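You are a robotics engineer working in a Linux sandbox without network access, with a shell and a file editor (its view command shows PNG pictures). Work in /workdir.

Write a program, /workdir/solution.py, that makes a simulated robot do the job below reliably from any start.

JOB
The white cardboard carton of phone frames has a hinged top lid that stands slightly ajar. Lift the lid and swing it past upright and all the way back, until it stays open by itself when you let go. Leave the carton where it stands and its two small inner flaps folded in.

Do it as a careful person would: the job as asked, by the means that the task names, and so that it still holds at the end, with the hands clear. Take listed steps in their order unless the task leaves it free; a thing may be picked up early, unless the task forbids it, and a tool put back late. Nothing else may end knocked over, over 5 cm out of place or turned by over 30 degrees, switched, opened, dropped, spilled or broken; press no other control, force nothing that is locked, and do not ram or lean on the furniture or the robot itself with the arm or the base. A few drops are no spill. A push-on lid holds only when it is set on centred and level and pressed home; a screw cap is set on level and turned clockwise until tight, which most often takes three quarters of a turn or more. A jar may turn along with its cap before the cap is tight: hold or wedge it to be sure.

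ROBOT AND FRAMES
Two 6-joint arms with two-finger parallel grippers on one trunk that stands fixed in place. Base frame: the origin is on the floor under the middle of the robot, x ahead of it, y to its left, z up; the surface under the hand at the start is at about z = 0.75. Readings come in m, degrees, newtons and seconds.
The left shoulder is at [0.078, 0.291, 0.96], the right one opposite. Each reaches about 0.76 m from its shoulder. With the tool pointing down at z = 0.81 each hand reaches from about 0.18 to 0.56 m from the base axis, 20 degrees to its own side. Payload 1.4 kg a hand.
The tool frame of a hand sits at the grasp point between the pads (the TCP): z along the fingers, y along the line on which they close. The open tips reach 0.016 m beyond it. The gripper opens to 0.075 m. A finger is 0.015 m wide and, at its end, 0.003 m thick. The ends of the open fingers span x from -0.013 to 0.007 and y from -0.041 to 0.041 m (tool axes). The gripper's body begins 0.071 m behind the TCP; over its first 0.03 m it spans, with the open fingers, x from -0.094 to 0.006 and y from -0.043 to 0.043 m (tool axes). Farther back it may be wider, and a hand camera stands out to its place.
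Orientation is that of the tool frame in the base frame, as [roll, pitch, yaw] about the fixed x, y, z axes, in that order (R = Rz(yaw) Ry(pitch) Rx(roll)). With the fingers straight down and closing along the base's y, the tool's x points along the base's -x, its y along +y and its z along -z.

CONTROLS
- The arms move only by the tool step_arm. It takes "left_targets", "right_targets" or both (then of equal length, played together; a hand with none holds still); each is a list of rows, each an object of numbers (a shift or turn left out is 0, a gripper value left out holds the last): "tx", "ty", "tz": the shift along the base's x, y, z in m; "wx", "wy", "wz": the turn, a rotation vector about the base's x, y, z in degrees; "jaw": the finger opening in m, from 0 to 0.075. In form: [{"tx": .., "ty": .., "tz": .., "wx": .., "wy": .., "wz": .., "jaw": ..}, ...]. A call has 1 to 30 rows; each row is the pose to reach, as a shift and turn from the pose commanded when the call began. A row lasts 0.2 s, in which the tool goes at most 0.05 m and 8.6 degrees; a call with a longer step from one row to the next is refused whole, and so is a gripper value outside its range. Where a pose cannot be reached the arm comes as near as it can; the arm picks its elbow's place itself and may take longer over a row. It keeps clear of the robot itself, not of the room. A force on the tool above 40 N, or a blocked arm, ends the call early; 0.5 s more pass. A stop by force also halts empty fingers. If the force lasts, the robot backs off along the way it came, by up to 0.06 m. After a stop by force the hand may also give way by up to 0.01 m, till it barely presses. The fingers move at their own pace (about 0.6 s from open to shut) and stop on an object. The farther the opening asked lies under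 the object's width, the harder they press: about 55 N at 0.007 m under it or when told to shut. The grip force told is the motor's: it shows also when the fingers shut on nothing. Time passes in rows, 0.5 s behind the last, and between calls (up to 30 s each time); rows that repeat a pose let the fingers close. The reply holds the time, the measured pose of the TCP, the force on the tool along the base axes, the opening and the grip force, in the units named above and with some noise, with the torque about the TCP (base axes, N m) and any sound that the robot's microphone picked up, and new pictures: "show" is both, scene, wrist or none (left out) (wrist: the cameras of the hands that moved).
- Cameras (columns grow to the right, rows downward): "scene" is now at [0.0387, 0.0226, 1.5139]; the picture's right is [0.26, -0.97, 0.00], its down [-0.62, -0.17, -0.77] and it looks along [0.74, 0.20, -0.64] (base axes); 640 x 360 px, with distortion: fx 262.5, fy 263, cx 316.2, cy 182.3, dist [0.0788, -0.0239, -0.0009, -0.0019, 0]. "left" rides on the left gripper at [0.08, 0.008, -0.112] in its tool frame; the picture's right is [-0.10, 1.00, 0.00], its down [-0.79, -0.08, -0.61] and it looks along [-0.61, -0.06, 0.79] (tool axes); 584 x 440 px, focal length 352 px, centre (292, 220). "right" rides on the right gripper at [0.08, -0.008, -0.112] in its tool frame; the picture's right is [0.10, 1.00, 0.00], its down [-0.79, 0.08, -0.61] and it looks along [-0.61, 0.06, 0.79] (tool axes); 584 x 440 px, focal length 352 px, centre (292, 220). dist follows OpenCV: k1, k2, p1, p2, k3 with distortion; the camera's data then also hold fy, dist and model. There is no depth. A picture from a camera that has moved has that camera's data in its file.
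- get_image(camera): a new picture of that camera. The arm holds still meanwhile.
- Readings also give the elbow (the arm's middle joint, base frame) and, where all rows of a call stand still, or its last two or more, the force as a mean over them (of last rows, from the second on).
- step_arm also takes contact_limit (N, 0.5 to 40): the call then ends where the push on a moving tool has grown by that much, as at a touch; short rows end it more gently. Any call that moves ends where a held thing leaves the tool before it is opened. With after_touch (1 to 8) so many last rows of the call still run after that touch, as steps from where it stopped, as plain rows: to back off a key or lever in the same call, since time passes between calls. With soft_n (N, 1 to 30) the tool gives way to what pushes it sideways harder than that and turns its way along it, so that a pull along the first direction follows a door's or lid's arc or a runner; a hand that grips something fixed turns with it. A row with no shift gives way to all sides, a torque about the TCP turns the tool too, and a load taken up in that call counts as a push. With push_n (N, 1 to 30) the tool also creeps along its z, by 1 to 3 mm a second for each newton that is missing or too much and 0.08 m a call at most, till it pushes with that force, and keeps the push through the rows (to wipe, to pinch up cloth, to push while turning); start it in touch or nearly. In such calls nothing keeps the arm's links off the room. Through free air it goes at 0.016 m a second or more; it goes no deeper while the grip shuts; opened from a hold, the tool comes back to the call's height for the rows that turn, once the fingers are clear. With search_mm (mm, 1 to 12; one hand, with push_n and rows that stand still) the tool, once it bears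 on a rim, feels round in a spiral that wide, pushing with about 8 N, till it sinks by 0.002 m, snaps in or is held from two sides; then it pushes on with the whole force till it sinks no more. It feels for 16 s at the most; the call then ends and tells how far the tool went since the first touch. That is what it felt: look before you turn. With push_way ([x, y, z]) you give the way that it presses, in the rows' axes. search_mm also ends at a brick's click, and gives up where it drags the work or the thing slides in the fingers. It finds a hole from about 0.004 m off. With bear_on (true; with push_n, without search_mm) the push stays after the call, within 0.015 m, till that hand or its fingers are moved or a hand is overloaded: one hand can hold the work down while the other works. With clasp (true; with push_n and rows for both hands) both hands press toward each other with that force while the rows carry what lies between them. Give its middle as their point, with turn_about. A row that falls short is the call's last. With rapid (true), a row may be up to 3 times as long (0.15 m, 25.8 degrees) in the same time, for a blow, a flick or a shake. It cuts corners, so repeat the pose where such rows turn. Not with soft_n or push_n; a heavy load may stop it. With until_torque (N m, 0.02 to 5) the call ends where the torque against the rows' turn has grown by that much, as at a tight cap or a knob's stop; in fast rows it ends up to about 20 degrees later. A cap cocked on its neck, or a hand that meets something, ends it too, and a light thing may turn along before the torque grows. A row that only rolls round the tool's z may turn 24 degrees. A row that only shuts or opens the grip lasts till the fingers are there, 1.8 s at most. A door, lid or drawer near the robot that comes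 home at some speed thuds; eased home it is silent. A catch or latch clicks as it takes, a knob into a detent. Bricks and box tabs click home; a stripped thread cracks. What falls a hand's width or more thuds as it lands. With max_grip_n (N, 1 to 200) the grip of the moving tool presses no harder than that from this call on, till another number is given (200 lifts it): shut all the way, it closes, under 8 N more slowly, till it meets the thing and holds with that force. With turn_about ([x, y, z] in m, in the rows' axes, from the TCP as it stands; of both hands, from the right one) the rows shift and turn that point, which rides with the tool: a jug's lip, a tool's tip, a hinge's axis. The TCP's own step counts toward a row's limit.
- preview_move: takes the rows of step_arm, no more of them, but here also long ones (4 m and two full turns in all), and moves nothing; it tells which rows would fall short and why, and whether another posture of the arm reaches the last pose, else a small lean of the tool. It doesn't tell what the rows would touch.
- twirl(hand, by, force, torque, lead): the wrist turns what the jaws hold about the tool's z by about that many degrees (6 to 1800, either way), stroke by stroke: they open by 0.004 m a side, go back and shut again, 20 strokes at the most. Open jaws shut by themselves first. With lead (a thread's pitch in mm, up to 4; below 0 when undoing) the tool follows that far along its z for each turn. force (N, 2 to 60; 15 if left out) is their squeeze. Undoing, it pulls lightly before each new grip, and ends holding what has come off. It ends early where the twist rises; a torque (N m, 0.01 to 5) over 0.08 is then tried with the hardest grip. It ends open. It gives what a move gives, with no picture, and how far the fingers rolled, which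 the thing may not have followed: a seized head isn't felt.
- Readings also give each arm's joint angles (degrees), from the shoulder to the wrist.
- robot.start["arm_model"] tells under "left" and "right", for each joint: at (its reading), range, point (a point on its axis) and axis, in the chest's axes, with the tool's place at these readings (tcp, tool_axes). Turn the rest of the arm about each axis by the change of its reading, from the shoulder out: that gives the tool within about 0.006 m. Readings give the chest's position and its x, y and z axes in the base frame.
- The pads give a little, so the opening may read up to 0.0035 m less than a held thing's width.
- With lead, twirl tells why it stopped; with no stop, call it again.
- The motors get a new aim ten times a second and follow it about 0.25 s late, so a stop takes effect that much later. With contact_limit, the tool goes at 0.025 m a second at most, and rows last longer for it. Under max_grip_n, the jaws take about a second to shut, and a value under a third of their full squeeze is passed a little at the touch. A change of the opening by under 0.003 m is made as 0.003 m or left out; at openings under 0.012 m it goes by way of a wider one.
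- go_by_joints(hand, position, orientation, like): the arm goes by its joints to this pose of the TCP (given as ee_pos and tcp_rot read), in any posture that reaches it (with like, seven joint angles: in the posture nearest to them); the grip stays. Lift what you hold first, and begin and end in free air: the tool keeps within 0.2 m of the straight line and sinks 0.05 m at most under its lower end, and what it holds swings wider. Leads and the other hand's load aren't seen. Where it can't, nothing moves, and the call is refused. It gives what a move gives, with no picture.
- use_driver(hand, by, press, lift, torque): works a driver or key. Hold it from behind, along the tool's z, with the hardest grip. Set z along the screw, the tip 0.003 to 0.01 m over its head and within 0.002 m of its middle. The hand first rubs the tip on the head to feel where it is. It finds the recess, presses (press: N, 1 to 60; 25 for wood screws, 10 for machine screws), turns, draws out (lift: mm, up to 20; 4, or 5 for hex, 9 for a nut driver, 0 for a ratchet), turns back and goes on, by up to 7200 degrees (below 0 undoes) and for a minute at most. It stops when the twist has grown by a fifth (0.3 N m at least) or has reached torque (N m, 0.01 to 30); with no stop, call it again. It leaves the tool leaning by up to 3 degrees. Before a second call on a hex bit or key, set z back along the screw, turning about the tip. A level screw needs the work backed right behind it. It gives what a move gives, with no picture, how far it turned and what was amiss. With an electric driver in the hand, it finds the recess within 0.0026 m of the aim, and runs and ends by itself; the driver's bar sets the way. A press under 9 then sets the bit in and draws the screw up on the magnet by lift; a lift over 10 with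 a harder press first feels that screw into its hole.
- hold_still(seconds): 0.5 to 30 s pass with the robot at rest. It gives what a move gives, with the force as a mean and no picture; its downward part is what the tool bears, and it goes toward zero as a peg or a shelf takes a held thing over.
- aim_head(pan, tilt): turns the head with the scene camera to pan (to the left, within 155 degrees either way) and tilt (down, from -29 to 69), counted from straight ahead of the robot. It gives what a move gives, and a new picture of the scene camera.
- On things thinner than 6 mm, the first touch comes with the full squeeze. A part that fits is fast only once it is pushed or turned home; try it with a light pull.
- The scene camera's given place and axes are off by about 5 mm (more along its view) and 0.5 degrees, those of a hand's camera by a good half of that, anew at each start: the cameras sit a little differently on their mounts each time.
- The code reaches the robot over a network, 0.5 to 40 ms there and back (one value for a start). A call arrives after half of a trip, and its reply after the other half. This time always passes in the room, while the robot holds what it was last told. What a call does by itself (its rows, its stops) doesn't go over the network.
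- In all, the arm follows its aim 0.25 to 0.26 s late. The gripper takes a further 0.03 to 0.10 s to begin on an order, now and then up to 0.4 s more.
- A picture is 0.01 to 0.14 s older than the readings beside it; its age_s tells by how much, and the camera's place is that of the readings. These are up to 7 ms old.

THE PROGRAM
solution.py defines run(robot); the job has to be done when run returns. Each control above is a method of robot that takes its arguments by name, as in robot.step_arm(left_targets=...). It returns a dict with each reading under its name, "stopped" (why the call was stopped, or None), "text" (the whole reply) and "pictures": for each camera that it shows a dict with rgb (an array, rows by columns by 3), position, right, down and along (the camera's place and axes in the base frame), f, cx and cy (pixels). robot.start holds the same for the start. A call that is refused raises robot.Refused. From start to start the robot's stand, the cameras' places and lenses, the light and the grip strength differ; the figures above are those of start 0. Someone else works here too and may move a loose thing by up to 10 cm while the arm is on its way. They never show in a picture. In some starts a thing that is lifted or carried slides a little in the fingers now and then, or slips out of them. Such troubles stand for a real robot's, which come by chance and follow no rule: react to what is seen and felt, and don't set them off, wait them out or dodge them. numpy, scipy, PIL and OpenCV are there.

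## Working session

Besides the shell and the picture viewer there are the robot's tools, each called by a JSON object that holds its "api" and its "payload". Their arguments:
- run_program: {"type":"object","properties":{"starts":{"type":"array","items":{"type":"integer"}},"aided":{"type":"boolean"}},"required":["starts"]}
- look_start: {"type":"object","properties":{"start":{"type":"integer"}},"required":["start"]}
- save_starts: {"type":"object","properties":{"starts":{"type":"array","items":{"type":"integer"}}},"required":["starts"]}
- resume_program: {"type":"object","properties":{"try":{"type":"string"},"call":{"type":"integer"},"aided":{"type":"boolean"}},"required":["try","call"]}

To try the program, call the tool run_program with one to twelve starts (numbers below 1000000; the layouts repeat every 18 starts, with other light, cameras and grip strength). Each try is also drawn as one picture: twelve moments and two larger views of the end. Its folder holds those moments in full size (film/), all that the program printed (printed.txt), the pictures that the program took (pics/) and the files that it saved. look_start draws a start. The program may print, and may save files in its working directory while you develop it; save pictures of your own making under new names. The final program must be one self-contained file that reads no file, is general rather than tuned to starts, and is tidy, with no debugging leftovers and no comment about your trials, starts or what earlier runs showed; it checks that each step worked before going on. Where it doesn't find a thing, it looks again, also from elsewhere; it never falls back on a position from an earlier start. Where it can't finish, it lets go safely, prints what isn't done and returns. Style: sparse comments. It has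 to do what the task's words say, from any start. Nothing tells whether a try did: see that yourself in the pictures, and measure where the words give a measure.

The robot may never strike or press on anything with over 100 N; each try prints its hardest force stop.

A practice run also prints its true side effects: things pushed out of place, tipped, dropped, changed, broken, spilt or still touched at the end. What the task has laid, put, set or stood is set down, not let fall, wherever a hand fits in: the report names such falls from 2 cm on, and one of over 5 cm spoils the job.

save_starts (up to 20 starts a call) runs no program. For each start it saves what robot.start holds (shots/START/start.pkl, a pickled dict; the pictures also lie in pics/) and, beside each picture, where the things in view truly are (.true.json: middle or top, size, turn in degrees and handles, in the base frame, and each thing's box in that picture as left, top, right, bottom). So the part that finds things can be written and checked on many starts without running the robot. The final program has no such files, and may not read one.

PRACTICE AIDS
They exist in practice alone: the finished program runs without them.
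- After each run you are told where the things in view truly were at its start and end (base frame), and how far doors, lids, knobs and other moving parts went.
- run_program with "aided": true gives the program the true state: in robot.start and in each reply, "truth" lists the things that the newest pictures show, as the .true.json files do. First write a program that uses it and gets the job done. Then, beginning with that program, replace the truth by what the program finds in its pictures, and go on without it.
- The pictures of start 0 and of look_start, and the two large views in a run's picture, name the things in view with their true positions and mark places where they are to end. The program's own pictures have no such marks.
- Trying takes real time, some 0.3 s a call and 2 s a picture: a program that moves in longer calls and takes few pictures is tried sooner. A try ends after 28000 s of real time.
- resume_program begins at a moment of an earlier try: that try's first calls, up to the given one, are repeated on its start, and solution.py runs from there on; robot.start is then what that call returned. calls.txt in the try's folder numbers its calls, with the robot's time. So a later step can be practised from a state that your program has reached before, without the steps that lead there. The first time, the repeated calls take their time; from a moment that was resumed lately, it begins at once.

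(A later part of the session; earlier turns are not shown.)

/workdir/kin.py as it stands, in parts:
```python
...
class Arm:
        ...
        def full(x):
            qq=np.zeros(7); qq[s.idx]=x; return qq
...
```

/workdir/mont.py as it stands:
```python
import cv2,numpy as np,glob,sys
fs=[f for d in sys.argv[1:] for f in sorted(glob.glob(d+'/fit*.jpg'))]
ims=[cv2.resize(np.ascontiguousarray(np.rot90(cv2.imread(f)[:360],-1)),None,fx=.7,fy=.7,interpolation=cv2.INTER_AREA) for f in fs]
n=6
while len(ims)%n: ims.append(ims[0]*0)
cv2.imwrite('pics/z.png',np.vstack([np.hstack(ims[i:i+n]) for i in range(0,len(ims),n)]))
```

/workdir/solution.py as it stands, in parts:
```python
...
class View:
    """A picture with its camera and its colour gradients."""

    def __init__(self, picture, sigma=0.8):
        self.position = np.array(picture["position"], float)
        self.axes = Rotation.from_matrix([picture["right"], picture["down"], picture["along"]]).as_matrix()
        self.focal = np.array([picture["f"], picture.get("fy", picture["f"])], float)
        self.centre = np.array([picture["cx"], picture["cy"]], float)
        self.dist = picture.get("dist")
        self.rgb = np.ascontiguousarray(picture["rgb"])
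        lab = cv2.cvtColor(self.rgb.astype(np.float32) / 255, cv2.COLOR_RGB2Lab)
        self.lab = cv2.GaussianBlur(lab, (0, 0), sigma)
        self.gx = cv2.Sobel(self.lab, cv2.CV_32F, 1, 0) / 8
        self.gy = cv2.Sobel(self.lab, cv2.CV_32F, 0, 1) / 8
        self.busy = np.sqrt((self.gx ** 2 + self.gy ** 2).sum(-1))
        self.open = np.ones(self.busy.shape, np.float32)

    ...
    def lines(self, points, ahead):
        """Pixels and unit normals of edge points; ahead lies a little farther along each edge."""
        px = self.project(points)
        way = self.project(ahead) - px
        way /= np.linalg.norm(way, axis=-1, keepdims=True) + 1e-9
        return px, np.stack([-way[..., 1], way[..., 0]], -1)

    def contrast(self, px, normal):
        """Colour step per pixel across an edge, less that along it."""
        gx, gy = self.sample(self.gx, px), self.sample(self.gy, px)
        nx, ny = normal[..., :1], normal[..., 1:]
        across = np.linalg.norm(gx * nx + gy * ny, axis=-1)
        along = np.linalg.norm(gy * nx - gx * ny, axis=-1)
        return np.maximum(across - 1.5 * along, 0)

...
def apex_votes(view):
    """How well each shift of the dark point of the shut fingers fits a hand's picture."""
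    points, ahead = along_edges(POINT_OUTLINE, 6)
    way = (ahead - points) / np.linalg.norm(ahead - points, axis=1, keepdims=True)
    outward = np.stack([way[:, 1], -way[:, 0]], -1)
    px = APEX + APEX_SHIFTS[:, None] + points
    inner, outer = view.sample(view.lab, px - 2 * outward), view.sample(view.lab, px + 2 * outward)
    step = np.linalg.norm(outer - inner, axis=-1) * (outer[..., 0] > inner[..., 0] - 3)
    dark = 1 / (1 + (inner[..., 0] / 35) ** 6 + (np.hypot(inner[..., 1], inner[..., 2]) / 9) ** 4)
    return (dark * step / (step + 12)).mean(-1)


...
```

View /workdir/pics/z.png

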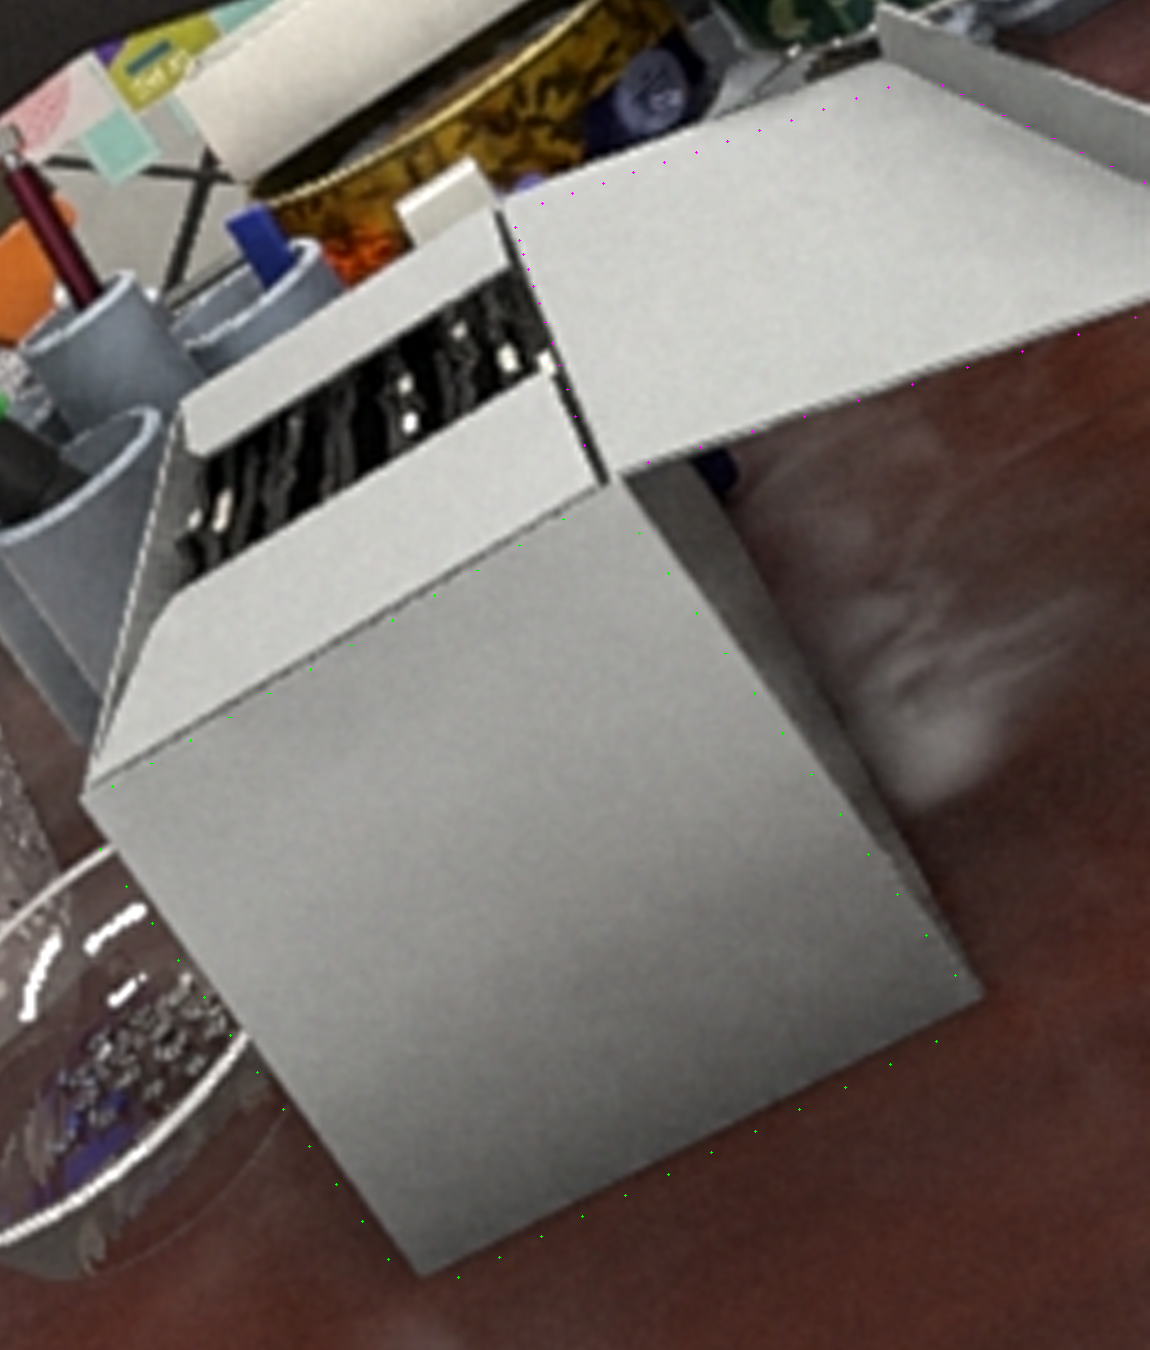

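```bash
cd /workdir; cat > vis.txt <<'E'
"""Open the carton's lid: the shut left fingertips slip into the gap at its near end and sweep it round."""
import cv2
import numpy as np
from scipy.optimize import least_squares
from scipy.spatial.transform import Rotation

X, Y, Z = np.eye(3)
TABLE_Z = 0.75

# Carton frame: origin at the near top corner on the hinge side, x along the hinge, y across, z up.
LENGTH, WIDTH, HEIGHT = 0.16, 0.09, 0.085
FACE_MIDDLE = np.array([0.0, WIDTH / 2, -HEIGHT / 2])
HINGE = np.array([0.0, 0.0005, 0.0015])
LID_WIDTH, CARD, FLAP_LENGTH = 0.09, 0.001, 0.048
AJAR, OPEN_ENOUGH, OPEN_AIM = 18.0, 193.0, 197.0

TIP = np.array([0.0, 0.0, 0.015])  # middle of the shut fingertips, tool frame
# The shut left gripper as its own camera shows it (px), and the fingers' point relative to its apex.
GRIPPER_OUTLINE = np.array([(284, 170), (247, 242), (188, 325), (186, 346), (132, 352), (112, 440),
                            (500, 440), (482, 378), (392, 378), (386, 325), (333, 242), (296, 170)])
APEX, APEX_DEPTH = np.array([290.0, 175.0]), 0.146
POINT_OUTLINE = np.array([(-33, 62), (-15, 28), (-4, 2), (4, 2), (15, 28), (33, 62)], float)
APEX_SHIFTS = np.stack(np.meshgrid(np.arange(-28.0, 29), np.arange(-24.0, 25)), -1).reshape(-1, 2)


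def turn(axis, degrees):
    return Rotation.from_rotvec(np.radians(degrees) * axis).as_matrix()


def about_hinge(along, out, angle, above=0.0):
    """Points in the carton frame, given in the axes of a lid that stands at this angle."""
    along, out, a = np.broadcast_arrays(along, out, np.radians(angle))
    cos, sin = np.cos(a), np.sin(a)
    return HINGE + np.stack([along, out * cos - above * sin, out * sin + above * cos], -1)


class Carton:
    def __init__(self, origin, axes, fit=0.0):
        self.origin, self.axes, self.fit = origin, axes, fit

    def world(self, points):
        return points @ self.axes.T + self.origin

    def local(self, points):
        return (points - self.origin) @ self.axes

    @property
    def yaw(self):
        return np.degrees(np.arctan2(self.axes[1, 0], self.axes[0, 0]))


class View:
    """A picture with its camera and its colour gradients."""

    def __init__(self, picture, blur, gain=1.0):
        self.position = np.array(picture["position"], float)
        self.axes = Rotation.from_matrix([picture["right"], picture["down"], picture["along"]]).as_matrix()
        self.focal = np.array([picture["f"], picture.get("fy", picture["f"])], float)
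        self.centre = np.array([picture["cx"], picture["cy"]], float)
        self.dist = picture.get("dist")
        lab = cv2.cvtColor(np.ascontiguousarray(picture["rgb"], np.float32) / 255, cv2.COLOR_RGB2Lab)
        self.lab = cv2.GaussianBlur(lab, (0, 0), blur)
        gx, gy = cv2.Sobel(self.lab, cv2.CV_32F, 1, 0) / 8, cv2.Sobel(self.lab, cv2.CV_32F, 0, 1) / 8
        self.gx, self.gy = gx * gain, gy * gain
        self.busy = np.sqrt((gx ** 2 + gy ** 2).sum(-1))
        self.shown = np.ones(self.busy.shape, np.float32)

    def project(self, points):
        cam = (points - self.position) @ self.axes.T
        xy = cam[..., :2] / np.maximum(cam[..., 2:], 0.01)
        if self.dist is not None:
            k1, k2, p1, p2, k3 = self.dist
            x, y = np.moveaxis(np.clip(xy, -1.7, 1.7), -1, 0)
            r2 = x * x + y * y
            radial = 1 + r2 * (k1 + r2 * (k2 + r2 * k3))
            xy = np.stack([x * radial + 2 * p1 * x * y + p2 * (r2 + 2 * x * x),
                           y * radial + 2 * p2 * x * y + p1 * (r2 + 2 * y * y)], -1)
        return xy * self.focal + self.centre

    @staticmethod
    def sample(image, px):
        flat = px.reshape(-1, 2).astype(np.float32)
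        grid = np.pad(flat, ((0, -len(flat) % 1024), (0, 0))).reshape(-1, 1024, 2)
        values = cv2.remap(image, grid, None, cv2.INTER_LINEAR).reshape((-1,) + image.shape[2:])
        return values[:len(flat)].reshape(px.shape[:-1] + image.shape[2:])

    def lines(self, points, ahead):
        """Pixels and unit normals of edge points; ahead lies a little farther along each edge."""
        px = self.project(points)
        way = self.project(ahead) - px
        way /= np.linalg.norm(way, axis=-1, keepdims=True) + 1e-9
        return px, np.stack([-way[..., 1], way[..., 0]], -1)

    def contrast(self, px, normal):
        """Colour step per pixel across an edge, less that along it."""
        gx, gy = self.sample(self.gx, px), self.sample(self.gy, px)
        nx, ny = normal[..., :1], normal[..., 1:]
        across = np.linalg.norm(gx * nx + gy * ny, axis=-1)
        along = np.linalg.norm(gy * nx - gx * ny, axis=-1)
        return np.maximum(across - 1.5 * along, 0)

    def mean(self, values, px):
        """Mean over the last axis; points that the picture doesn't show count only a little."""
        weight = self.sample(self.shown, px)
        return 1.15 * (values * weight).sum(-1) / (weight.sum(-1) + 0.15 * values.shape[-1])

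    def edge(self, points, ahead):
        """Near 1 where the points lie on edges of their own direction."""
        px, normal = self.lines(points, ahead)
        step = self.contrast(px, normal)
        return self.mean(step / (step + 1.5), px)

    def plain(self, points):
        """Near 1 where the points lie on smooth, colourless surfaces."""
        px = self.project(points)
        light, a, b = np.moveaxis(self.sample(self.lab, px), -1, 0)
        smooth = 1 / (1 + (self.sample(self.busy, px) / 2.5) ** 2)
        grey = 1 / (1 + (np.hypot(a, b) / (light + 16) / 0.2) ** 4)
        return self.mean(smooth * grey * np.clip(light / 25, 0, 1), px)

    def match(self, origins, axes, model):
        """How well a model's edges and faces agree with the picture, for many poses."""
        points, ahead, inside = (part @ axes.transpose(0, 2, 1) + origins[:, None] for part in model)
        return self.edge(points, ahead) * self.plain(inside)


def along_edges(corners, count):
    """Points on the polyline through the corners, each with a neighbour farther along."""
    a, b = corners[:-1, None], corners[1:, None]
    share = np.linspace(0.08, 0.92, count)[:, None]
    return [(a + (b - a) * s).reshape(-1, corners.shape[1]) for s in (share, share + 0.02)]


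def face_model(count):
    corners = np.array([(0, 0, 0), (0, WIDTH, 0), (0, WIDTH, -HEIGHT), (0, 0, -HEIGHT), (0, 0, 0)])
    share = np.linspace(0.13, 0.87, 4)
    return along_edges(corners, count) + [np.array([(0, a * WIDTH, -b * HEIGHT) for a in share for b in share])]


def lid_model(angle, count):
    corners = about_hinge(np.array([0, 0, 1, 1, 0]) * LENGTH, np.array([0, 1, 1, 0, 0]) * LID_WIDTH, angle, CARD)
    along, out = np.meshgrid(np.linspace(0.1, 0.9, 5) * LENGTH, np.linspace(0.15, 0.85, 4) * LID_WIDTH)
    return along_edges(corners, count) + [about_hinge(along.ravel(), out.ravel(), angle, CARD)]


def find_on_table(view, lid):
    """The best standing pose of the carton, with its lid at about this angle, in front of the robot."""
    x, y = np.meshgrid(np.arange(0.36, 0.80, 0.005), np.arange(-0.30, 0.40, 0.004))
    spots = np.stack([x.ravel(), y.ravel(), np.full(x.size, TABLE_Z + HEIGHT)], -1)
    probes = np.array([(0, a, b) for a in (-0.025, 0.025) for b in (-0.02, -0.05)])
    spots = spots[np.argsort(-view.plain(spots[:, None] + probes))[:6000]]
    model = [np.vstack(pair) for pair in zip(face_model(5), lid_model(lid, 7))]

    def posed(poses):
        axes = Rotation.from_euler("z", poses[:, 3:], degrees=True).as_matrix()
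        return poses[:, :3] - axes[:, :, 1] * WIDTH / 2, axes

    layers = [np.c_[spots, np.full(len(spots), yaw)] for yaw in range(-42, 43, 6)]
    poses, scores = np.vstack(layers), np.concatenate([view.match(*posed(p), model) for p in layers])
    rng = np.random.default_rng(0)
    for spread in (1, 0.5, 0.25):
        poses = np.repeat(poses[np.argsort(-scores)[:40]], 30, 0)
        poses += rng.normal(size=poses.shape) * [0.003, 0.002, 0, 2.5] * spread
        scores = view.match(*posed(poses), model)
    origins, axes = posed(poses)
    return Carton(origins[scores.argmax()], axes[scores.argmax()], scores.max())


def displaced(carton, changes):
    """Origins and axes after shifts and turns about the middle of the near face."""
    axes = Rotation.from_rotvec(changes[..., 3:]).as_matrix() @ carton.axes
    return carton.world(FACE_MIDDLE) + changes[..., :3] - axes @ FACE_MIDDLE, axes


def snap(view, guess, change, spread):
    """Pull the near face onto the edges in the picture, in all six degrees of freedom."""
    points, ahead, inside = face_model(20)
    for span in (8, 5, 3, 2):
        carton = Carton(*displaced(guess, change))
        px, normal = view.lines(carton.world(points), carton.world(ahead))
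        offsets = np.arange(-span, span + 0.1, 0.5)
        trail = px[:, None] + offsets[:, None] * normal[:, None]
        step = view.contrast(trail, normal[:, None]) * view.sample(view.shown, trail)
        pick = np.arange(len(px)), (np.sqrt(step) * np.exp(-0.5 * (offsets / span) ** 2)).argmax(1)
        weight = np.sqrt(step[pick] / (step[pick] + 1.5)) * (view.sample(view.shown, px) > 0.9)

        def misfit(d):
            off = view.project(Carton(*displaced(guess, d)).world(points)) - trail[pick]
            off = (off * normal).sum(-1) * weight
            return np.r_[off / np.sqrt(1 + (off / (0.35 * span)) ** 2), d / spread]

        change = least_squares(misfit, change, x_scale=spread, max_nfev=10).x
    carton = Carton(*displaced(guess, change))
    carton.fit = view.edge(carton.world(points), carton.world(ahead)) * view.plain(carton.world(inside))
    return carton


def find_near(view, soft, guess, doubt):
    """The pose of the carton in a hand's picture, given one that is off by about doubt (m)."""
    rng = np.random.default_rng(0)
    model = face_model(8)
    spread = np.array([doubt] * 3 + [np.radians(4)] * 3)
    changes = rng.normal(size=(20000, 6)) * spread * 1.2
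    scores = soft.match(*displaced(guess, changes), model)
    for share in (0.25, 0.12):
        changes = np.repeat(changes[np.argsort(-scores)[:60]], 40, 0)
        changes += rng.normal(size=changes.shape) * spread * share * [1, 1, 1, 2, 2, 2]
        scores = soft.match(*displaced(guess, changes), model)
    return max((snap(view, guess, c, spread) for c in changes[np.argsort(-scores)[:18:3]]), key=lambda c: c.fit)


def apex_votes(view):
    """How well each shift of the dark point of the shut fingers fits a hand's picture."""
    points, ahead = along_edges(POINT_OUTLINE, 6)
    way = (ahead - points) / np.linalg.norm(ahead - points, axis=1, keepdims=True)
    outward = np.stack([way[:, 1], -way[:, 0]], -1)
    px = APEX + APEX_SHIFTS[:, None] + points
    inner, outer = view.sample(view.lab, px - 2 * outward), view.sample(view.lab, px + 2 * outward)
    step = np.linalg.norm(outer - inner, axis=-1) * (outer[..., 0] > inner[..., 0] - 3)
    dark = 1 / (1 + (inner[..., 0] / 35) ** 6 + (np.hypot(inner[..., 1], inner[..., 2]) / 9) ** 4)
    return (dark * step / (step + 12)).mean(-1)


def lid_angle(view, carton):
    """The angle at which the lid's near edge and free edge fit the picture best, and how well."""
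    angles = np.arange(5.0, 206, 0.5)[:, None, None]
    out = np.linspace(0.25, 0.96, 24) * LID_WIDTH
    slack = np.array([-0.0007, 0, 0.0007])[:, None, None] * Z
    near = view.edge(*(carton.world(about_hinge(0, r, angles, CARD) + slack) for r in (out, out + 0.002)))
    along = np.linspace(0.03, 0.5, 12) * LENGTH
    width = LID_WIDTH + np.linspace(-0.003, 0.003, 7)[:, None]
    free = view.edge(*(carton.world(about_hinge(x, width, angles, CARD)) for x in (along, along + 0.004)))
    score = near.max(-1) + near.mean(-1) + 0.5 * free.max(-1)
    return angles.ravel()[score.argmax()], near.max(-1)[score.argmax()]


def flaps_folded(view, carton):
    """Seen from above the near end, folded flaps are light and leave the dark middle open."""
    along = np.arange(0.015, 0.14, 0.002)
    points = along[:, None, None] * X + np.linspace(0.015, 0.06, 10)[:, None] * Y + CARD * Z
    light = np.median(view.sample(view.lab, view.project(carton.world(points)))[..., 0], axis=1)
    dark = along[light < 0.55 * np.median(light[:8])]
    return len(dark) > 0 and abs(dark[0] - FLAP_LENGTH) < 0.016 and dark[-1] > LENGTH - FLAP_LENGTH - 0.025
E
cat > ctl.txt <<'E'


class Trouble(Exception):
    pass


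def pointing(yaw, dip, roll):
    """Tool axes with the fingers heading along yaw and dipped; at roll 0 the camera hangs below."""
    return turn(Z, yaw) @ turn(Y, dip) @ turn(X, roll) @ turn(Y, 90)


# Places of the left fingertips, and aims of the head (pan, tilt), from which the head sees the table.
LOOKOUTS = [((0.45, 0.22, 0.96), (5, 45)), ((0.42, 0.40, 0.98), (15, 52)), ((0.42, 0.40, 0.98), (-10, 42))]
RIGHT_PARK = np.array([0.28, -0.38, 1.0])
ENTRY_RADIUS = 0.068


class Job:
    """The carton is kept in the frame of the hand's readings, so that their error cancels near it."""

    def __init__(self, robot):
        self.robot, self.reading = robot, robot.start
        self.carton, self.lid = None, AJAR
        self.votes = np.zeros(len(APEX_SHIFTS))

    def pose(self, hand="left"):
        axes = Rotation.from_euler("xyz", self.reading[hand + "_tcp_rot"], degrees=True).as_matrix()
        return np.array(self.reading[hand + "_ee_pos"]) + axes @ TIP, axes

    def tip(self):
        return self.carton.local(self.pose()[0])

    def move(self, goals, step, hand="left", **grip):
        """Lead the fingertips through (point, axes) goals, counted from where the hand is read."""
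        tip, axes = self.pose(hand)
        poses = [(tip - axes @ TIP, axes)]
        for point, goal in goals:
            swing = Rotation.from_matrix(goal @ axes.T).as_rotvec()
            count = int(max(np.linalg.norm(point - tip) / step, np.degrees(np.linalg.norm(swing)) / 7)) + 1
            for share in np.arange(1, count + 1) / count:
                between = Rotation.from_rotvec(swing * share).as_matrix() @ axes
                poses.append((tip + (point - tip) * share - between @ TIP, between))
            tip, axes = point, goal
        poses.append(poses[-1])
        for first in range(0, len(poses) - 1, 30):
            (start, frame), *rest = poses[first:first + 31]
            rows = [np.r_[p - start, Rotation.from_matrix(a @ frame.T).as_rotvec(degrees=True)] for p, a in rest]
            rows = [dict(zip(("tx", "ty", "tz", "wx", "wy", "wz"), row.tolist()), **grip) for row in rows]
            self.reading = self.robot.step_arm(**{hand + "_targets": rows})
            if self.reading["stopped"]:
                raise Trouble(f"the {hand} arm was stopped ({self.reading['stopped']})")
        if np.linalg.norm(self.pose(hand)[0] - tip) > 0.035:
            raise Trouble(f"the {hand} hand fell short of its goal")

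    def goal(self, point, angle):
        """A pose at a point of the carton frame, with the hand turned to suit this stage of the sweep."""
        dip, roll = np.interp(angle, (35, 170), (14, 35)), np.interp(angle, (35, 170), (-80, -60))
        return self.carton.world(np.array(point)), pointing(self.carton.yaw - 18, dip, roll)

    def on_arc(self, angle, depth=None):
        """The sweep stays well inside the tuck flap on the lid's free edge."""
        radius = np.interp(angle, (10, 35, 120, 170), (ENTRY_RADIUS, 0.054, 0.054, 0.06))
        if depth is None:
            depth = np.interp(angle, (10, 25, 50), (0.012, 0.015, 0.026))
        return self.goal(about_hinge(depth, radius, angle), angle)

    def park_right(self):
        tip, axes = self.pose("right")
        self.move([(np.r_[tip[:2], max(tip[2], RIGHT_PARK[2])], axes), (RIGHT_PARK, axes)], 0.04, "right")

    def park_left(self, place=LOOKOUTS[0][0]):
        self.move([(np.array(place), pointing(-10, 25, -70))], 0.04, jaw=0.0)

    def withdraw(self):
        """Straight back out of the carton, then up; the arm sinks a little as it turns round."""
        tip, axes = self.pose()
        if self.carton is not None and self.tip()[2] < 0.09:
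            back = tip - self.carton.axes[:, 0] * max(self.tip()[0] + 0.05, 0.01) + 0.012 * Z
            self.move([(tip + 0.008 * Z, axes), (back, axes), (back + (0.1 - self.tip()[2]) * Z, axes)], 0.015)

    def survey(self):
        for place, (pan, tilt) in LOOKOUTS:
            self.park_left(place)
            self.reading = self.robot.aim_head(pan=pan, tilt=tilt)
            view = View(self.reading["pictures"]["scene"], 0.6)
            for lid in dict.fromkeys((self.lid, AJAR, 45, 135, 165, OPEN_AIM)):
                found = find_on_table(view, lid)
                note("survey", self, lid, found.fit, found.origin.round(4), found.yaw)
                if found.fit > 0.42:
                    self.carton = found
                    return
        raise Trouble("the carton is not to be seen")

    def look(self, doubt=0.007):
        """Measure the carton and its lid from the left hand; the fingers' own image trues the camera."""
        picture = self.robot.get_image(camera="left")["pictures"]["left"]
        view, soft = View(picture, 1.0), View(picture, 2.5, 2.0)
        hidden = cv2.fillPoly(np.zeros(view.shown.shape, np.uint8), [GRIPPER_OUTLINE], 1)
        view.shown = soft.shown = 1 - cv2.dilate(hidden, np.ones((15, 33), np.uint8)).astype(np.float32)
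        self.votes += apex_votes(view)
        shift = (APEX_SHIFTS[self.votes.argmax()] / view.focal * APEX_DEPTH) @ view.axes[:2]
        view.position = soft.position = view.position - shift
        seen = find_near(view, soft, self.carton, doubt)
        lid, clear = lid_angle(view, seen)
        tip = self.pose()[0]
        origin = tip - self.carton.axes @ seen.local(tip)
        note("look", self, seen.fit, (seen.local(tip) * 1000).round(1), ((origin - self.carton.origin) * 1000).round(1), seen.yaw - self.carton.yaw, lid, clear, view=view, seen=seen, lid=lid)
        if seen.fit < 0.48 or abs(seen.yaw - self.carton.yaw) > 12:
            raise Trouble("the carton is not where it was seen")
        if clear < 0.45:
            raise Trouble("the lid is not to be made out")
        self.carton, self.lid = Carton(origin, self.carton.axes, seen.fit), lid
        return view, seen

    def hover(self):
        self.move([self.goal((-0.10, 0.04, 0.11), 170)], 0.035)
        return self.look(0.015)

    def creep(self, point):
        """Advance in short steps, each of which corrects the drift that joint friction causes."""
        for _ in range(20):
            tip = self.tip()
            ahead, aside = point[0] - tip[0], np.abs(point - tip)[1:]
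            in_line = aside[0] < 0.005 and aside[1] < 0.003
            if ahead < 0.0015 and (in_line or tip[0] > 0):
                return
            advance = min(ahead, 0.005) if in_line or not -0.009 < tip[0] < 0.002 else 0.0
            self.move([self.goal((tip[0] + advance, *point[1:]), 0)], 0.006)
        raise Trouble("the fingertips don't settle in line with the gap")

    def enter_gap(self):
        angles = [self.lid]

        def gap(depth):
            return about_hinge(depth, ENTRY_RADIUS, np.clip(0.46 * np.median(angles), 3.5, 14))

        self.move([self.goal(gap(-0.075) + 0.045 * Z, 0), self.goal(gap(-0.055) + 0.02 * Z, 0)], 0.02)
        self.look(0.01)
        angles.append(self.lid)
        self.move([self.goal(gap(-0.028) + 0.005 * Z, 0)], 0.01)
        self.creep(gap(-0.018))
        self.look()
        angles.append(self.lid)
        if np.median(angles) < 7:
            raise Trouble("the gap under the lid is too narrow for the fingertips")
        self.creep(gap(0.011))
        self.look()
        if self.tip()[0] < 0.004 or abs(self.tip()[2] - gap(0)[2]) > 0.008:
            raise Trouble("the fingertips missed the gap")
        self.move([self.on_arc(25), self.on_arc(40)], 0.008)
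        self.look()
        if not 30 < self.lid < 70:
            raise Trouble("the lid did not rise with the fingers")
        return 40

    def get_behind_lid(self):
        angle = self.lid - 25
        self.move([self.on_arc(angle, -0.06)], 0.02)
        self.look(0.01)
        self.move([self.on_arc(angle, -0.015)], 0.015)
        self.move([self.on_arc(angle)], 0.01)
        return angle

    def stand_back(self, angle):
        self.move([self.on_arc(angle - 25), self.on_arc(140, -0.05)], 0.015)
        self.look(0.01)

    def sweep(self, start):
        for first, last in ((start, 100), (max(start, 100), 135), (max(start, 135), 165)):
            if first < last:
                self.move([self.on_arc(a) for a in np.linspace(first, last, 7)[1:]], 0.012)
        self.stand_back(165)
        if self.lid < 135:
            raise Trouble("the lid did not swing over")

    def ease_down(self):
        """Bring the lid to just short of its stop, where a push would tip the carton."""
        aim = OPEN_AIM - 1
        for _ in range(3):
            if self.lid >= OPEN_ENOUGH:
                return
            above = min(self.lid - 25, 150)
            self.move([self.on_arc(above, -0.02), self.on_arc(above), self.on_arc(aim - 20)], 0.015)
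            for angle in (aim - 10, aim - 4, aim, aim):
                self.move([self.on_arc(angle)], 0.005)
            note("pressed", self, aim, ((self.tip() - self.carton.local(self.on_arc(aim)[0])) * 1000).round(1))
            self.stand_back(aim)
            aim += np.clip(OPEN_AIM - self.lid, 0, 4)

    def attempt(self):
        """One go at the lid from whatever state it is in; tells whether it stays open untouched."""
        self.survey()
        self.hover()
        if self.lid < 150:
            self.sweep(self.enter_gap() if self.lid < 40 else self.get_behind_lid())
        else:
            self.move([self.on_arc(140, -0.05)], 0.02)
            self.look(0.01)
        self.ease_down()
        self.withdraw()
        self.robot.hold_still(seconds=2)
        view, seen = self.hover()
        if self.lid < OPEN_ENOUGH - 5:
            raise Trouble(f"the lid rests at only {self.lid:.0f} degrees")
        return flaps_folded(view, seen)


def run(robot):
    job = Job(robot)
    outcome = "Not done: the lid is not open all the way."
    for _ in range(4):
        try:
            job.park_right()
            folded = job.attempt()
            outcome = f"The lid stays open at {job.lid:.0f} degrees."
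            if not folded:
                outcome += " Not confirmed: that both inner flaps lie folded in."
            break
        except (Trouble, robot.Refused) as trouble:
            print(f"Backing off: {trouble}.")
            try:
                job.withdraw()
            except (Trouble, robot.Refused) as trouble:
                print(f"Backing off was cut short: {trouble}.")
    try:
        job.withdraw()
        job.park_left()
    except (Trouble, robot.Refused) as trouble:
        print(f"The left hand is not parked: {trouble}.")
    print(outcome)
E
cat > dev.txt <<'E'


import pickle
LOG = []
class Spy:
    def __init__(s, r): s.r = r; s.start = r.start; s.Refused = r.Refused; s.truth = None; s.pic = None
    def __getattr__(s, name):
        def call(**kw):
            rep = getattr(s.r, name)(**kw)
            if rep.get('truth'): s.truth = rep['truth']
            if 'left' in (rep.get('pictures') or {}): s.pic = rep['pictures']['left']['rgb']
            LOG.append((name, rep)); return rep
        return call
def note(tag, job, *a, view=None, seen=None, lid=None):
    T = {t['name']: t for t in (job.robot.truth or [])}
    print(tag, *[round(float(x), 2) if np.ndim(x) == 0 and not isinstance(x, str) else x for x in a], '| true', T.get('carton lid', {}).get('now'), T.get('white carton', {}).get('centre'), file=OUT)
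    if view is not None:
        im = job.robot.pic[..., ::-1].copy()
        for m, col in ((face_model(12), (0, 255, 0)), (lid_model(lid, 12), (255, 0, 255))):
            for p in view.project(seen.world(m[0])): cv2.circle(im, tuple(np.round(p).astype(int).tolist()), 1, col, -1)
        cv2.imwrite(f'fit{len(LOG):03d}.jpg', im)
    LOG.append(('note', dict(tag=tag, lid=lid, carton=None if job.carton is None else dict(vars(job.carton)), seen=None if seen is None else dict(vars(seen)), pos=None if view is None else view.position)))
_run = run
def run(robot):
    global OUT
    OUT = open('notes.txt', 'w')
    try: _run(Spy(robot))
    finally: OUT.close(); pickle.dump(LOG, open('log.pkl', 'wb'))
E
cat vis.txt ctl.txt dev.txt > solution.py; python3 -c "import solution"
```

```text
(no output)
```

{"api": "run_program", "payload": {"starts": [2,3,16], "aided": true}}

```text
start 2: the program ran to its end; ended at 57 s after 38 calls; force stops 0; side effects: none; picture: runs/008_start2/film.png
truly, at the start (base frame, m): carton lid middle [0.671, 0.045, 0.852], turned to 18.0 degrees (shut 0.0, open 200.0); front carton flap middle [0.615, 0.043, 0.836], turned to -0.0 degrees (shut 0.0, open 190.0); SIM tray middle [0.593, -0.136, 0.751], turned -30.0 degrees; SIM tray middle [0.605, -0.167, 0.755], turned -20.0 degrees
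truly, at the end (base frame, m): carton lid middle [0.669, -0.048, 0.82], turned to 200.0 degrees (shut 0.0, open 200.0); front carton flap middle [0.615, 0.043, 0.836], turned to -0.0 degrees (shut 0.0, open 190.0); clear bracket dish middle [0.66, 0.142, 0.763], turned -90.0 degrees; tweezer leg middle [0.719, 0.218, 0.817], turned to -0.0 degrees (shut 0.0, open 3.0); tweezers middle [0.719, 0.218, 0.81], turned -159.0 degrees; sleeved phone frame middle [0.671, 0.081, 0.792], turned -91.0 degrees; sleeved phone frame middle [0.671, 0.075, 0.792], turned -91.0 degrees; sleeved phone frame middle [0.672, 0.069, 0.792], turned -91.0 degrees; cracked phone middle [0.65, 0.372, 0.757], turned -98.0 degrees; sleeved phone frame middle [0.672, 0.062, 0.792], turned -91.0 degrees; sleeved phone frame middle [0.672, 0.056, 0.794], turned -91.0 degrees; sleeved phone frame middle [0.67, 0.05, 0.791], turned -91.0 degrees; sleeved phone frame middle [0.67, 0.043, 0.794], turned -91.0 degrees; sleeved phone frame middle [0.67, 0.037, 0.791], turned -91.0 degrees; sleeved phone frame middle [0.669, 0.031, 0.794], turned -91.0 degrees; white carton middle [0.671, 0.043, 0.792], turned -91.0 degrees
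truly, parts that move: carton lid turns from 0 (shut) to 200 (open) degrees: 18 at the start, 18 to 200 on the way, 200 at the end; front carton flap turns from 0 (shut) to 190 (open) degrees: -0 at the start, -0 to -0 on the way, -0 at the end; tweezer leg turns from 0 (shut) to 3 (open) degrees: -0 at the start, -0 to -0 on the way, -0 at the end; turning tool caddy turns from 0 (shut) to 360 (open) degrees: 0 at the start, 0 to 0 on the way, 0 at the end; pliers handle turns from 0 (shut) to 25 (open) degrees: 0 at the start, 0 to 0 on the way, 0 at the end; back carton flap turns from 0 (shut) to 190 (open) degrees: -0 at the start, -0 to -0 on the way, -0 at the end
The lid stays open at 200 degrees.

start 3: the program ran to its end; ended at 84 s after 60 calls; force stops 0; side effects: none; picture: runs/008_start3/film.png
truly, at the start (base frame, m): carton lid middle [0.621, 0.095, 0.852], turned to 18.0 degrees (shut 0.0, open 200.0); front carton flap middle [0.565, 0.093, 0.836], turned to -0.0 degrees (shut 0.0, open 190.0); SIM tray middle [0.543, -0.086, 0.751], turned -30.0 degrees; SIM tray middle [0.555, -0.117, 0.755], turned -20.0 degrees; charging board middle [0.555, -0.129, 0.754], turned -70.0 degrees; shield can middle [0.558, -0.146, 0.757], turned -140.0 degrees; charging board middle [0.564, -0.164, 0.753], turned -57.0 degrees; sleeved phone frame middle [0.621, 0.131, 0.792], turned -91.0 degrees; charging board middle [0.569, -0.143, 0.753], turned -91.0 degrees; charging board middle [0.562, -0.195, 0.751], turned 110.0 degrees; clear bracket dish middle [0.61, 0.192, 0.763], turned -90.0 degrees; charging board middle [0.564, -0.216, 0.755], turned -90.0 degrees; charging board middle [0.575, -0.18, 0.757], turned 137.0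 degrees; SIM tray middle [0.585, -0.118, 0.755], turned 10.0 degrees; white carton middle [0.621, 0.093, 0.792], turned -91.0 degrees; SIM tray middle [0.587, -0.157, 0.756], turned -95.0 degrees
truly, at the end (base frame, m): carton lid middle [0.622, 0.002, 0.82], turned to 199.8 degrees (shut 0.0, open 200.0); front carton flap middle [0.57, 0.094, 0.836], turned to -0.0 degrees (shut 0.0, open 190.0); clear bracket dish middle [0.61, 0.192, 0.763], turned -90.0 degrees; sleeved phone frame middle [0.628, 0.131, 0.792], turned -93.0 degrees; sleeved phone frame middle [0.627, 0.125, 0.792], turned -93.0 degrees; sleeved phone frame middle [0.628, 0.118, 0.792], turned -93.0 degrees; tweezer leg middle [0.669, 0.269, 0.817], turned to -0.0 degrees (shut 0.0, open 3.0); tweezers middle [0.669, 0.268, 0.81], turned -159.0 degrees; sleeved phone frame middle [0.628, 0.112, 0.792], turned -93.0 degrees; sleeved phone frame middle [0.628, 0.106, 0.794], turned -93.0 degrees; sleeved phone frame middle [0.626, 0.099, 0.791], turned -93.0 degrees; sleeved phone frame middle [0.626, 0.093, 0.794], turned -93.0 degrees; sleeved phone frame middle [0.626, 0.087, 0.791], turned -93.0 degrees; sleeved phone frame middle [0.625, 0.081, 0.794], turned -93.0 degrees; white carton middle [0.627, 0.093, 0.792], turned -93.0 degrees; sleeved phone frame middle [0.625, 0.074, 0.791], turned -93.0 degrees
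truly, parts that move: carton lid turns from 0 (shut) to 200 (open) degrees: 18 at the start, 14.1 to 199.8 on the way, 199.8 at the end; front carton flap turns from 0 (shut) to 190 (open) degrees: -0 at the start, -0 to -0 on the way, -0 at the end; tweezer leg turns from 0 (shut) to 3 (open) degrees: -0 at the start, -0 to -0 on the way, -0 at the end; pliers handle turns from 0 (shut) to 25 (open) degrees: 0 at the start, 0 to 0 on the way, 0 at the end; turning tool caddy turns from 0 (shut) to 360 (open) degrees: 0 at the start, 0 to 0 on the way, 0 at the end; back carton flap turns from 0 (shut) to 190 (open) degrees: -0 at the start, -0 to -0 on the way, -0 at the end
Backing off: the fingertips missed the gap.
The lid stays open at 202 degrees.

start 16: the program ran to its end; ended at 164 s after 83 calls; force stops 0; side effects: none; picture: runs/008_start16/film.png
truly, at the start (base frame, m): carton lid middle [0.671, 0.045, 0.852], turned to 18.0 degrees (shut 0.0, open 200.0); front carton flap middle [0.615, 0.043, 0.836], turned to -0.0 degrees (shut 0.0, open 190.0); SIM tray middle [0.593, -0.136, 0.751], turned -30.0 degrees; SIM tray middle [0.605, -0.167, 0.755], turned -20.0 degrees
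truly, at the end (base frame, m): carton lid middle [0.674, -0.05, 0.82], turned to 199.6 degrees (shut 0.0, open 200.0); front carton flap middle [0.619, 0.041, 0.836], turned to -0.0 degrees (shut 0.0, open 190.0); clear bracket dish middle [0.66, 0.142, 0.763], turned -90.0 degrees; tweezers middle [0.719, 0.218, 0.81], turned -159.0 degrees; tweezer leg middle [0.719, 0.218, 0.817], turned to -0.0 degrees (shut 0.0, open 3.0); sleeved phone frame middle [0.676, 0.079, 0.792], turned -91.0 degrees; cracked phone middle [0.65, 0.372, 0.757], turned -98.0 degrees; sleeved phone frame middle [0.675, 0.073, 0.792], turned -91.0 degrees; sleeved phone frame middle [0.676, 0.066, 0.792], turned -91.0 degrees; sleeved phone frame middle [0.677, 0.06, 0.792], turned -92.0 degrees; sleeved phone frame middle [0.676, 0.054, 0.794], turned -91.0 degrees; sleeved phone frame middle [0.675, 0.047, 0.791], turned -92.0 degrees; sleeved phone frame middle [0.675, 0.041, 0.794], turned -91.0 degrees; sleeved phone frame middle [0.675, 0.035, 0.791], turned -91.0 degrees; sleeved phone frame middle [0.674, 0.029, 0.794], turned -91.0 degrees; white carton middle [0.676, 0.041, 0.792], turned -91.0 degrees
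truly, parts that move: carton lid turns from 0 (shut) to 200 (open) degrees: 18 at the start, 16.1 to 199.6 on the way, 199.6 at the end; front carton flap turns from 0 (shut) to 190 (open) degrees: -0 at the start, -0 to -0 on the way, -0 at the end; tweezer leg turns from 0 (shut) to 3 (open) degrees: -0 at the start, -0 to -0 on the way, -0 at the end; back carton flap turns from 0 (shut) to 190 (open) degrees: -0 at the start, -0 to -0 on the way, -0 at the end; tweezer leg turns from 0 (shut) to 3 (open) degrees: -0 at the start, -0 to -0 on the way, -0 at the end; tweezer leg turns from 0 (shut) to 3 (open) degrees: -0 at the start, -0 to -0 on the way, -0 at the end
Backing off: the lid did not rise with the fingers.
Backing off: the lid rests at only 84 degrees.
Backing off: the lid rests at only 84 degrees.
Backing off: the lid rests at only 84 degrees.
Not done: the lid is not open all the way.
```

```bash
cd /workdir; tail -n 30 runs/008_start*/notes.txt; python3 mont.py runs/008_start2 runs/008_start3
```

```text
==> runs/008_start16/notes.txt <==
look 0.66 [13.2 52.  10.9] [ 4.  -5.1  2.9] -4.47 19.5 0.72 | true 20.9 [0.676, 0.041, 0.792]
survey 19.5 0.37 [ 6.14e-01 -4.00e-04  8.35e-01] -4.96 | true 41.4 None
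survey 18.0 0.36 [6.121e-01 1.000e-04 8.350e-01] -5.05 | true 41.4 None
survey 45.0 0.58 [ 0.5991 -0.0009  0.835 ] 0.34 | true 41.4 None
look 0.68 [-100.6   49.9   99. ] [-5.7 -9.  12.3] -2.02 42.0 0.84 | true 41.4 [0.676, 0.041, 0.792]
look 0.71 [-53.3  51.8  20.9] [-3.4  7.1  1.3] -3.73 42.5 0.64 | true 41.4 [0.676, 0.041, 0.792]
look 0.71 [-49.4 -39.1  18.1] [-3.8 -4.4  3.8] -5.25 177.0 0.85 | true 175.4 [0.676, 0.041, 0.792]
pressed 196.0 [-0.6 -0.3 -0.8] | true 194.9 [0.676, 0.041, 0.792]
look 0.72 [-51.6 -40.4  19.5] [-0.9  0.1 -0.2] -5.31 200.5 0.89 | true 199.6 [0.676, 0.041, 0.792]
look 0.65 [-108.6   36.2  118.4] [11.4  2.7 -0.3] -3.68 84.5 0.64 | true 199.6 [0.676, 0.041, 0.792]
survey 84.5 0.22 [0.6442 0.0031 0.835 ] 18.56 | true 199.6 [0.676, 0.041, 0.792]
survey 18.0 0.24 [0.6496 0.0028 0.835 ] 10.81 | true 199.6 [0.676, 0.041, 0.792]
survey 45.0 0.23 [0.6441 0.0015 0.835 ] 19.92 | true 199.6 [0.676, 0.041, 0.792]
survey 135.0 0.28 [ 0.5986 -0.0017  0.835 ] -1.81 | true 199.6 [0.676, 0.041, 0.792]
survey 165.0 0.3 [ 0.5973 -0.0009  0.835 ] -1.68 | true 199.6 [0.676, 0.041, 0.792]
survey 197.0 0.51 [ 0.5999 -0.0016  0.835 ] -0.15 | true 199.6 [0.676, 0.041, 0.792]
look 0.67 [-96.5  47.   98.9] [-4.1 -6.4 16. ] -3.07 78.0 0.5 | true 199.6 [0.676, 0.041, 0.792]
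look 0.77 [-54.3  26.1  44.9] [-6.3  5.1  0.7] -4.5 202.0 0.65 | true 199.6 [0.676, 0.041, 0.792]
look 0.73 [-47.5 -37.8  23.8] [-2.6 -4.4  0.7] -4.74 200.5 0.89 | true 199.6 [0.676, 0.041, 0.792]
look 0.67 [-109.1   36.8  118.1] [10.   1.1 -0.7] -3.01 84.0 0.64 | true 199.6 [0.676, 0.041, 0.792]
survey 84.0 0.21 [0.6442 0.0028 0.835 ] 18.89 | true 199.6 [0.676, 0.041, 0.792]
survey 18.0 0.24 [0.6491 0.0035 0.835 ] 10.3 | true 199.6 [0.676, 0.041, 0.792]
survey 45.0 0.22 [0.6444 0.0016 0.835 ] 19.65 | true 199.6 [0.676, 0.041, 0.792]
survey 135.0 0.28 [ 0.5989 -0.001   0.835 ] -1.96 | true 199.6 [0.676, 0.041, 0.792]
survey 165.0 0.3 [ 0.5969 -0.0014  0.835 ] -1.46 | true 199.6 [0.676, 0.041, 0.792]
survey 197.0 0.51 [ 0.5996 -0.002   0.835 ] 0.26 | true 199.6 [0.676, 0.041, 0.792]
look 0.68 [-97.   44.8  99.8] [-3.2 -5.6 15.4] -3.38 78.5 0.5 | true 199.6 [0.676, 0.041, 0.792]
look 0.76 [-54.3  24.7  45.9] [-5.5  5.6  1. ] -4.58 202.0 0.64 | true 199.6 [0.676, 0.041, 0.792]
look 0.72 [-44.4 -38.3  22.6] [-4.3 -5.2  0.6] -5.17 200.5 0.89 | true 199.6 [0.676, 0.041, 0.792]
look 0.65 [-108.8   35.1  117.1] [9.5 3.5 0.1] -3.99 84.5 0.65 | true 199.6 [0.676, 0.041, 0.792]

==> runs/008_start2/notes.txt <==
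survey 18.0 0.63 [ 0.5899 -0.0058  0.835 ] -1.87 | true 18.0 [0.671, 0.043, 0.792]
look 0.78 [-109.6   42.4  105.7] [8.3 0.1 3.7] 2.25 18.0 0.91 | true 18.0 [0.671, 0.043, 0.792]
look 0.77 [-54.   65.1  28.6] [-2.2  2.   0.7] 2.62 19.0 0.84 | true 18.0 [0.671, 0.043, 0.792]
look 0.69 [-17.   69.   11.6] [-0.3 -1.1 -0.2] 2.71 19.0 0.81 | true 18.0 [0.671, 0.043, 0.792]
look 0.7 [10.3 66.6  9.3] [ 0.   0.8 -0.1] 2.45 22.5 0.75 | true 20.8 [0.671, 0.043, 0.792]
look 0.75 [22.3 47.8 22.1] [-1.4 -1.7  0.5] 2.41 37.0 0.64 | true 35.6 [0.671, 0.043, 0.792]
look 0.77 [-50.2 -43.   17.9] [-1.4  0.8  4.2] 0.86 177.0 0.83 | true 175.4 [0.671, 0.043, 0.792]
pressed 196.0 [-0.7 -0.6 -1.8] | true 196.2 [0.671, 0.043, 0.792]
look 0.76 [-52.2 -39.3  20.6] [ 0.2  0.  -0.3] 0.99 200.5 0.91 | true 200.0 [0.671, 0.043, 0.792]
look 0.77 [-105.4   36.2  122.4] [ 7.9  0.4 -3.4] 2.19 200.5 0.68 | true 200.0 [0.671, 0.043, 0.792]

==> runs/008_start3/notes.txt <==
survey 18.0 0.63 [0.5529 0.05   0.835 ] -1.43 | true 18.0 [0.621, 0.093, 0.792]
look 0.7 [-93.   46.4  93.6] [-7.6 -6.2 13.8] 0.9 18.0 0.88 | true 18.0 [0.621, 0.093, 0.792]
look 0.66 [-50.3  64.   29.9] [-5.9  4.5  0.4] 0.71 18.5 0.84 | true 18.0 [0.621, 0.093, 0.792]
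look 0.6 [-17.3  67.1  14.2] [-0.4  0.5 -0.1] 0.85 19.0 0.76 | true 18.0 [0.621, 0.093, 0.792]
look 0.6 [ 3.5 66.3  6.3] [7.  1.7 1.9] -1.44 13.0 0.77 | true 14.6 [0.626, 0.092, 0.792]
survey 13.0 0.56 [0.5585 0.0525 0.835 ] -4.71 | true 22.6 None
look 0.69 [-93.5  50.7  96.1] [-11.2  -8.9  13.1] 1.93 22.5 0.89 | true 22.6 [0.627, 0.093, 0.792]
look 0.66 [-48.6  60.9  32.9] [-5.2  5.9  0.7] 1.85 23.5 0.81 | true 22.6 [0.627, 0.093, 0.792]
look 0.63 [-17.8  65.7  12.9] [ 0.   1.3 -0.3] 1.71 24.0 0.8 | true 22.6 [0.627, 0.093, 0.792]
look 0.63 [10.1 65.2 16. ] [ 0.7  1.8 -0.6] 1.47 25.5 0.77 | true 24.3 [0.627, 0.093, 0.792]
look 0.61 [19.6 47.9 20.1] [-0.  -3.   2.4] 1.09 34.5 0.66 | true 35.4 [0.627, 0.093, 0.792]
look 0.67 [-53.1 -38.9  24.6] [ 1.3 -5.1  1.9] 0.59 169.5 0.7 | true 167.8 [0.627, 0.093, 0.792]
pressed 196.0 [-0.  -0.2 -0.6] | true 194.6 [0.627, 0.093, 0.792]
look 0.68 [-52.6 -40.8  24.2] [ 0.1 -0.7 -0.1] 0.68 200.5 0.88 | true 199.8 [0.627, 0.093, 0.792]
look 0.64 [-102.4   36.   121.3] [ 6.   1.5 -0.7] 1.37 202.5 0.62 | true 199.8 [0.627, 0.093, 0.792]
```

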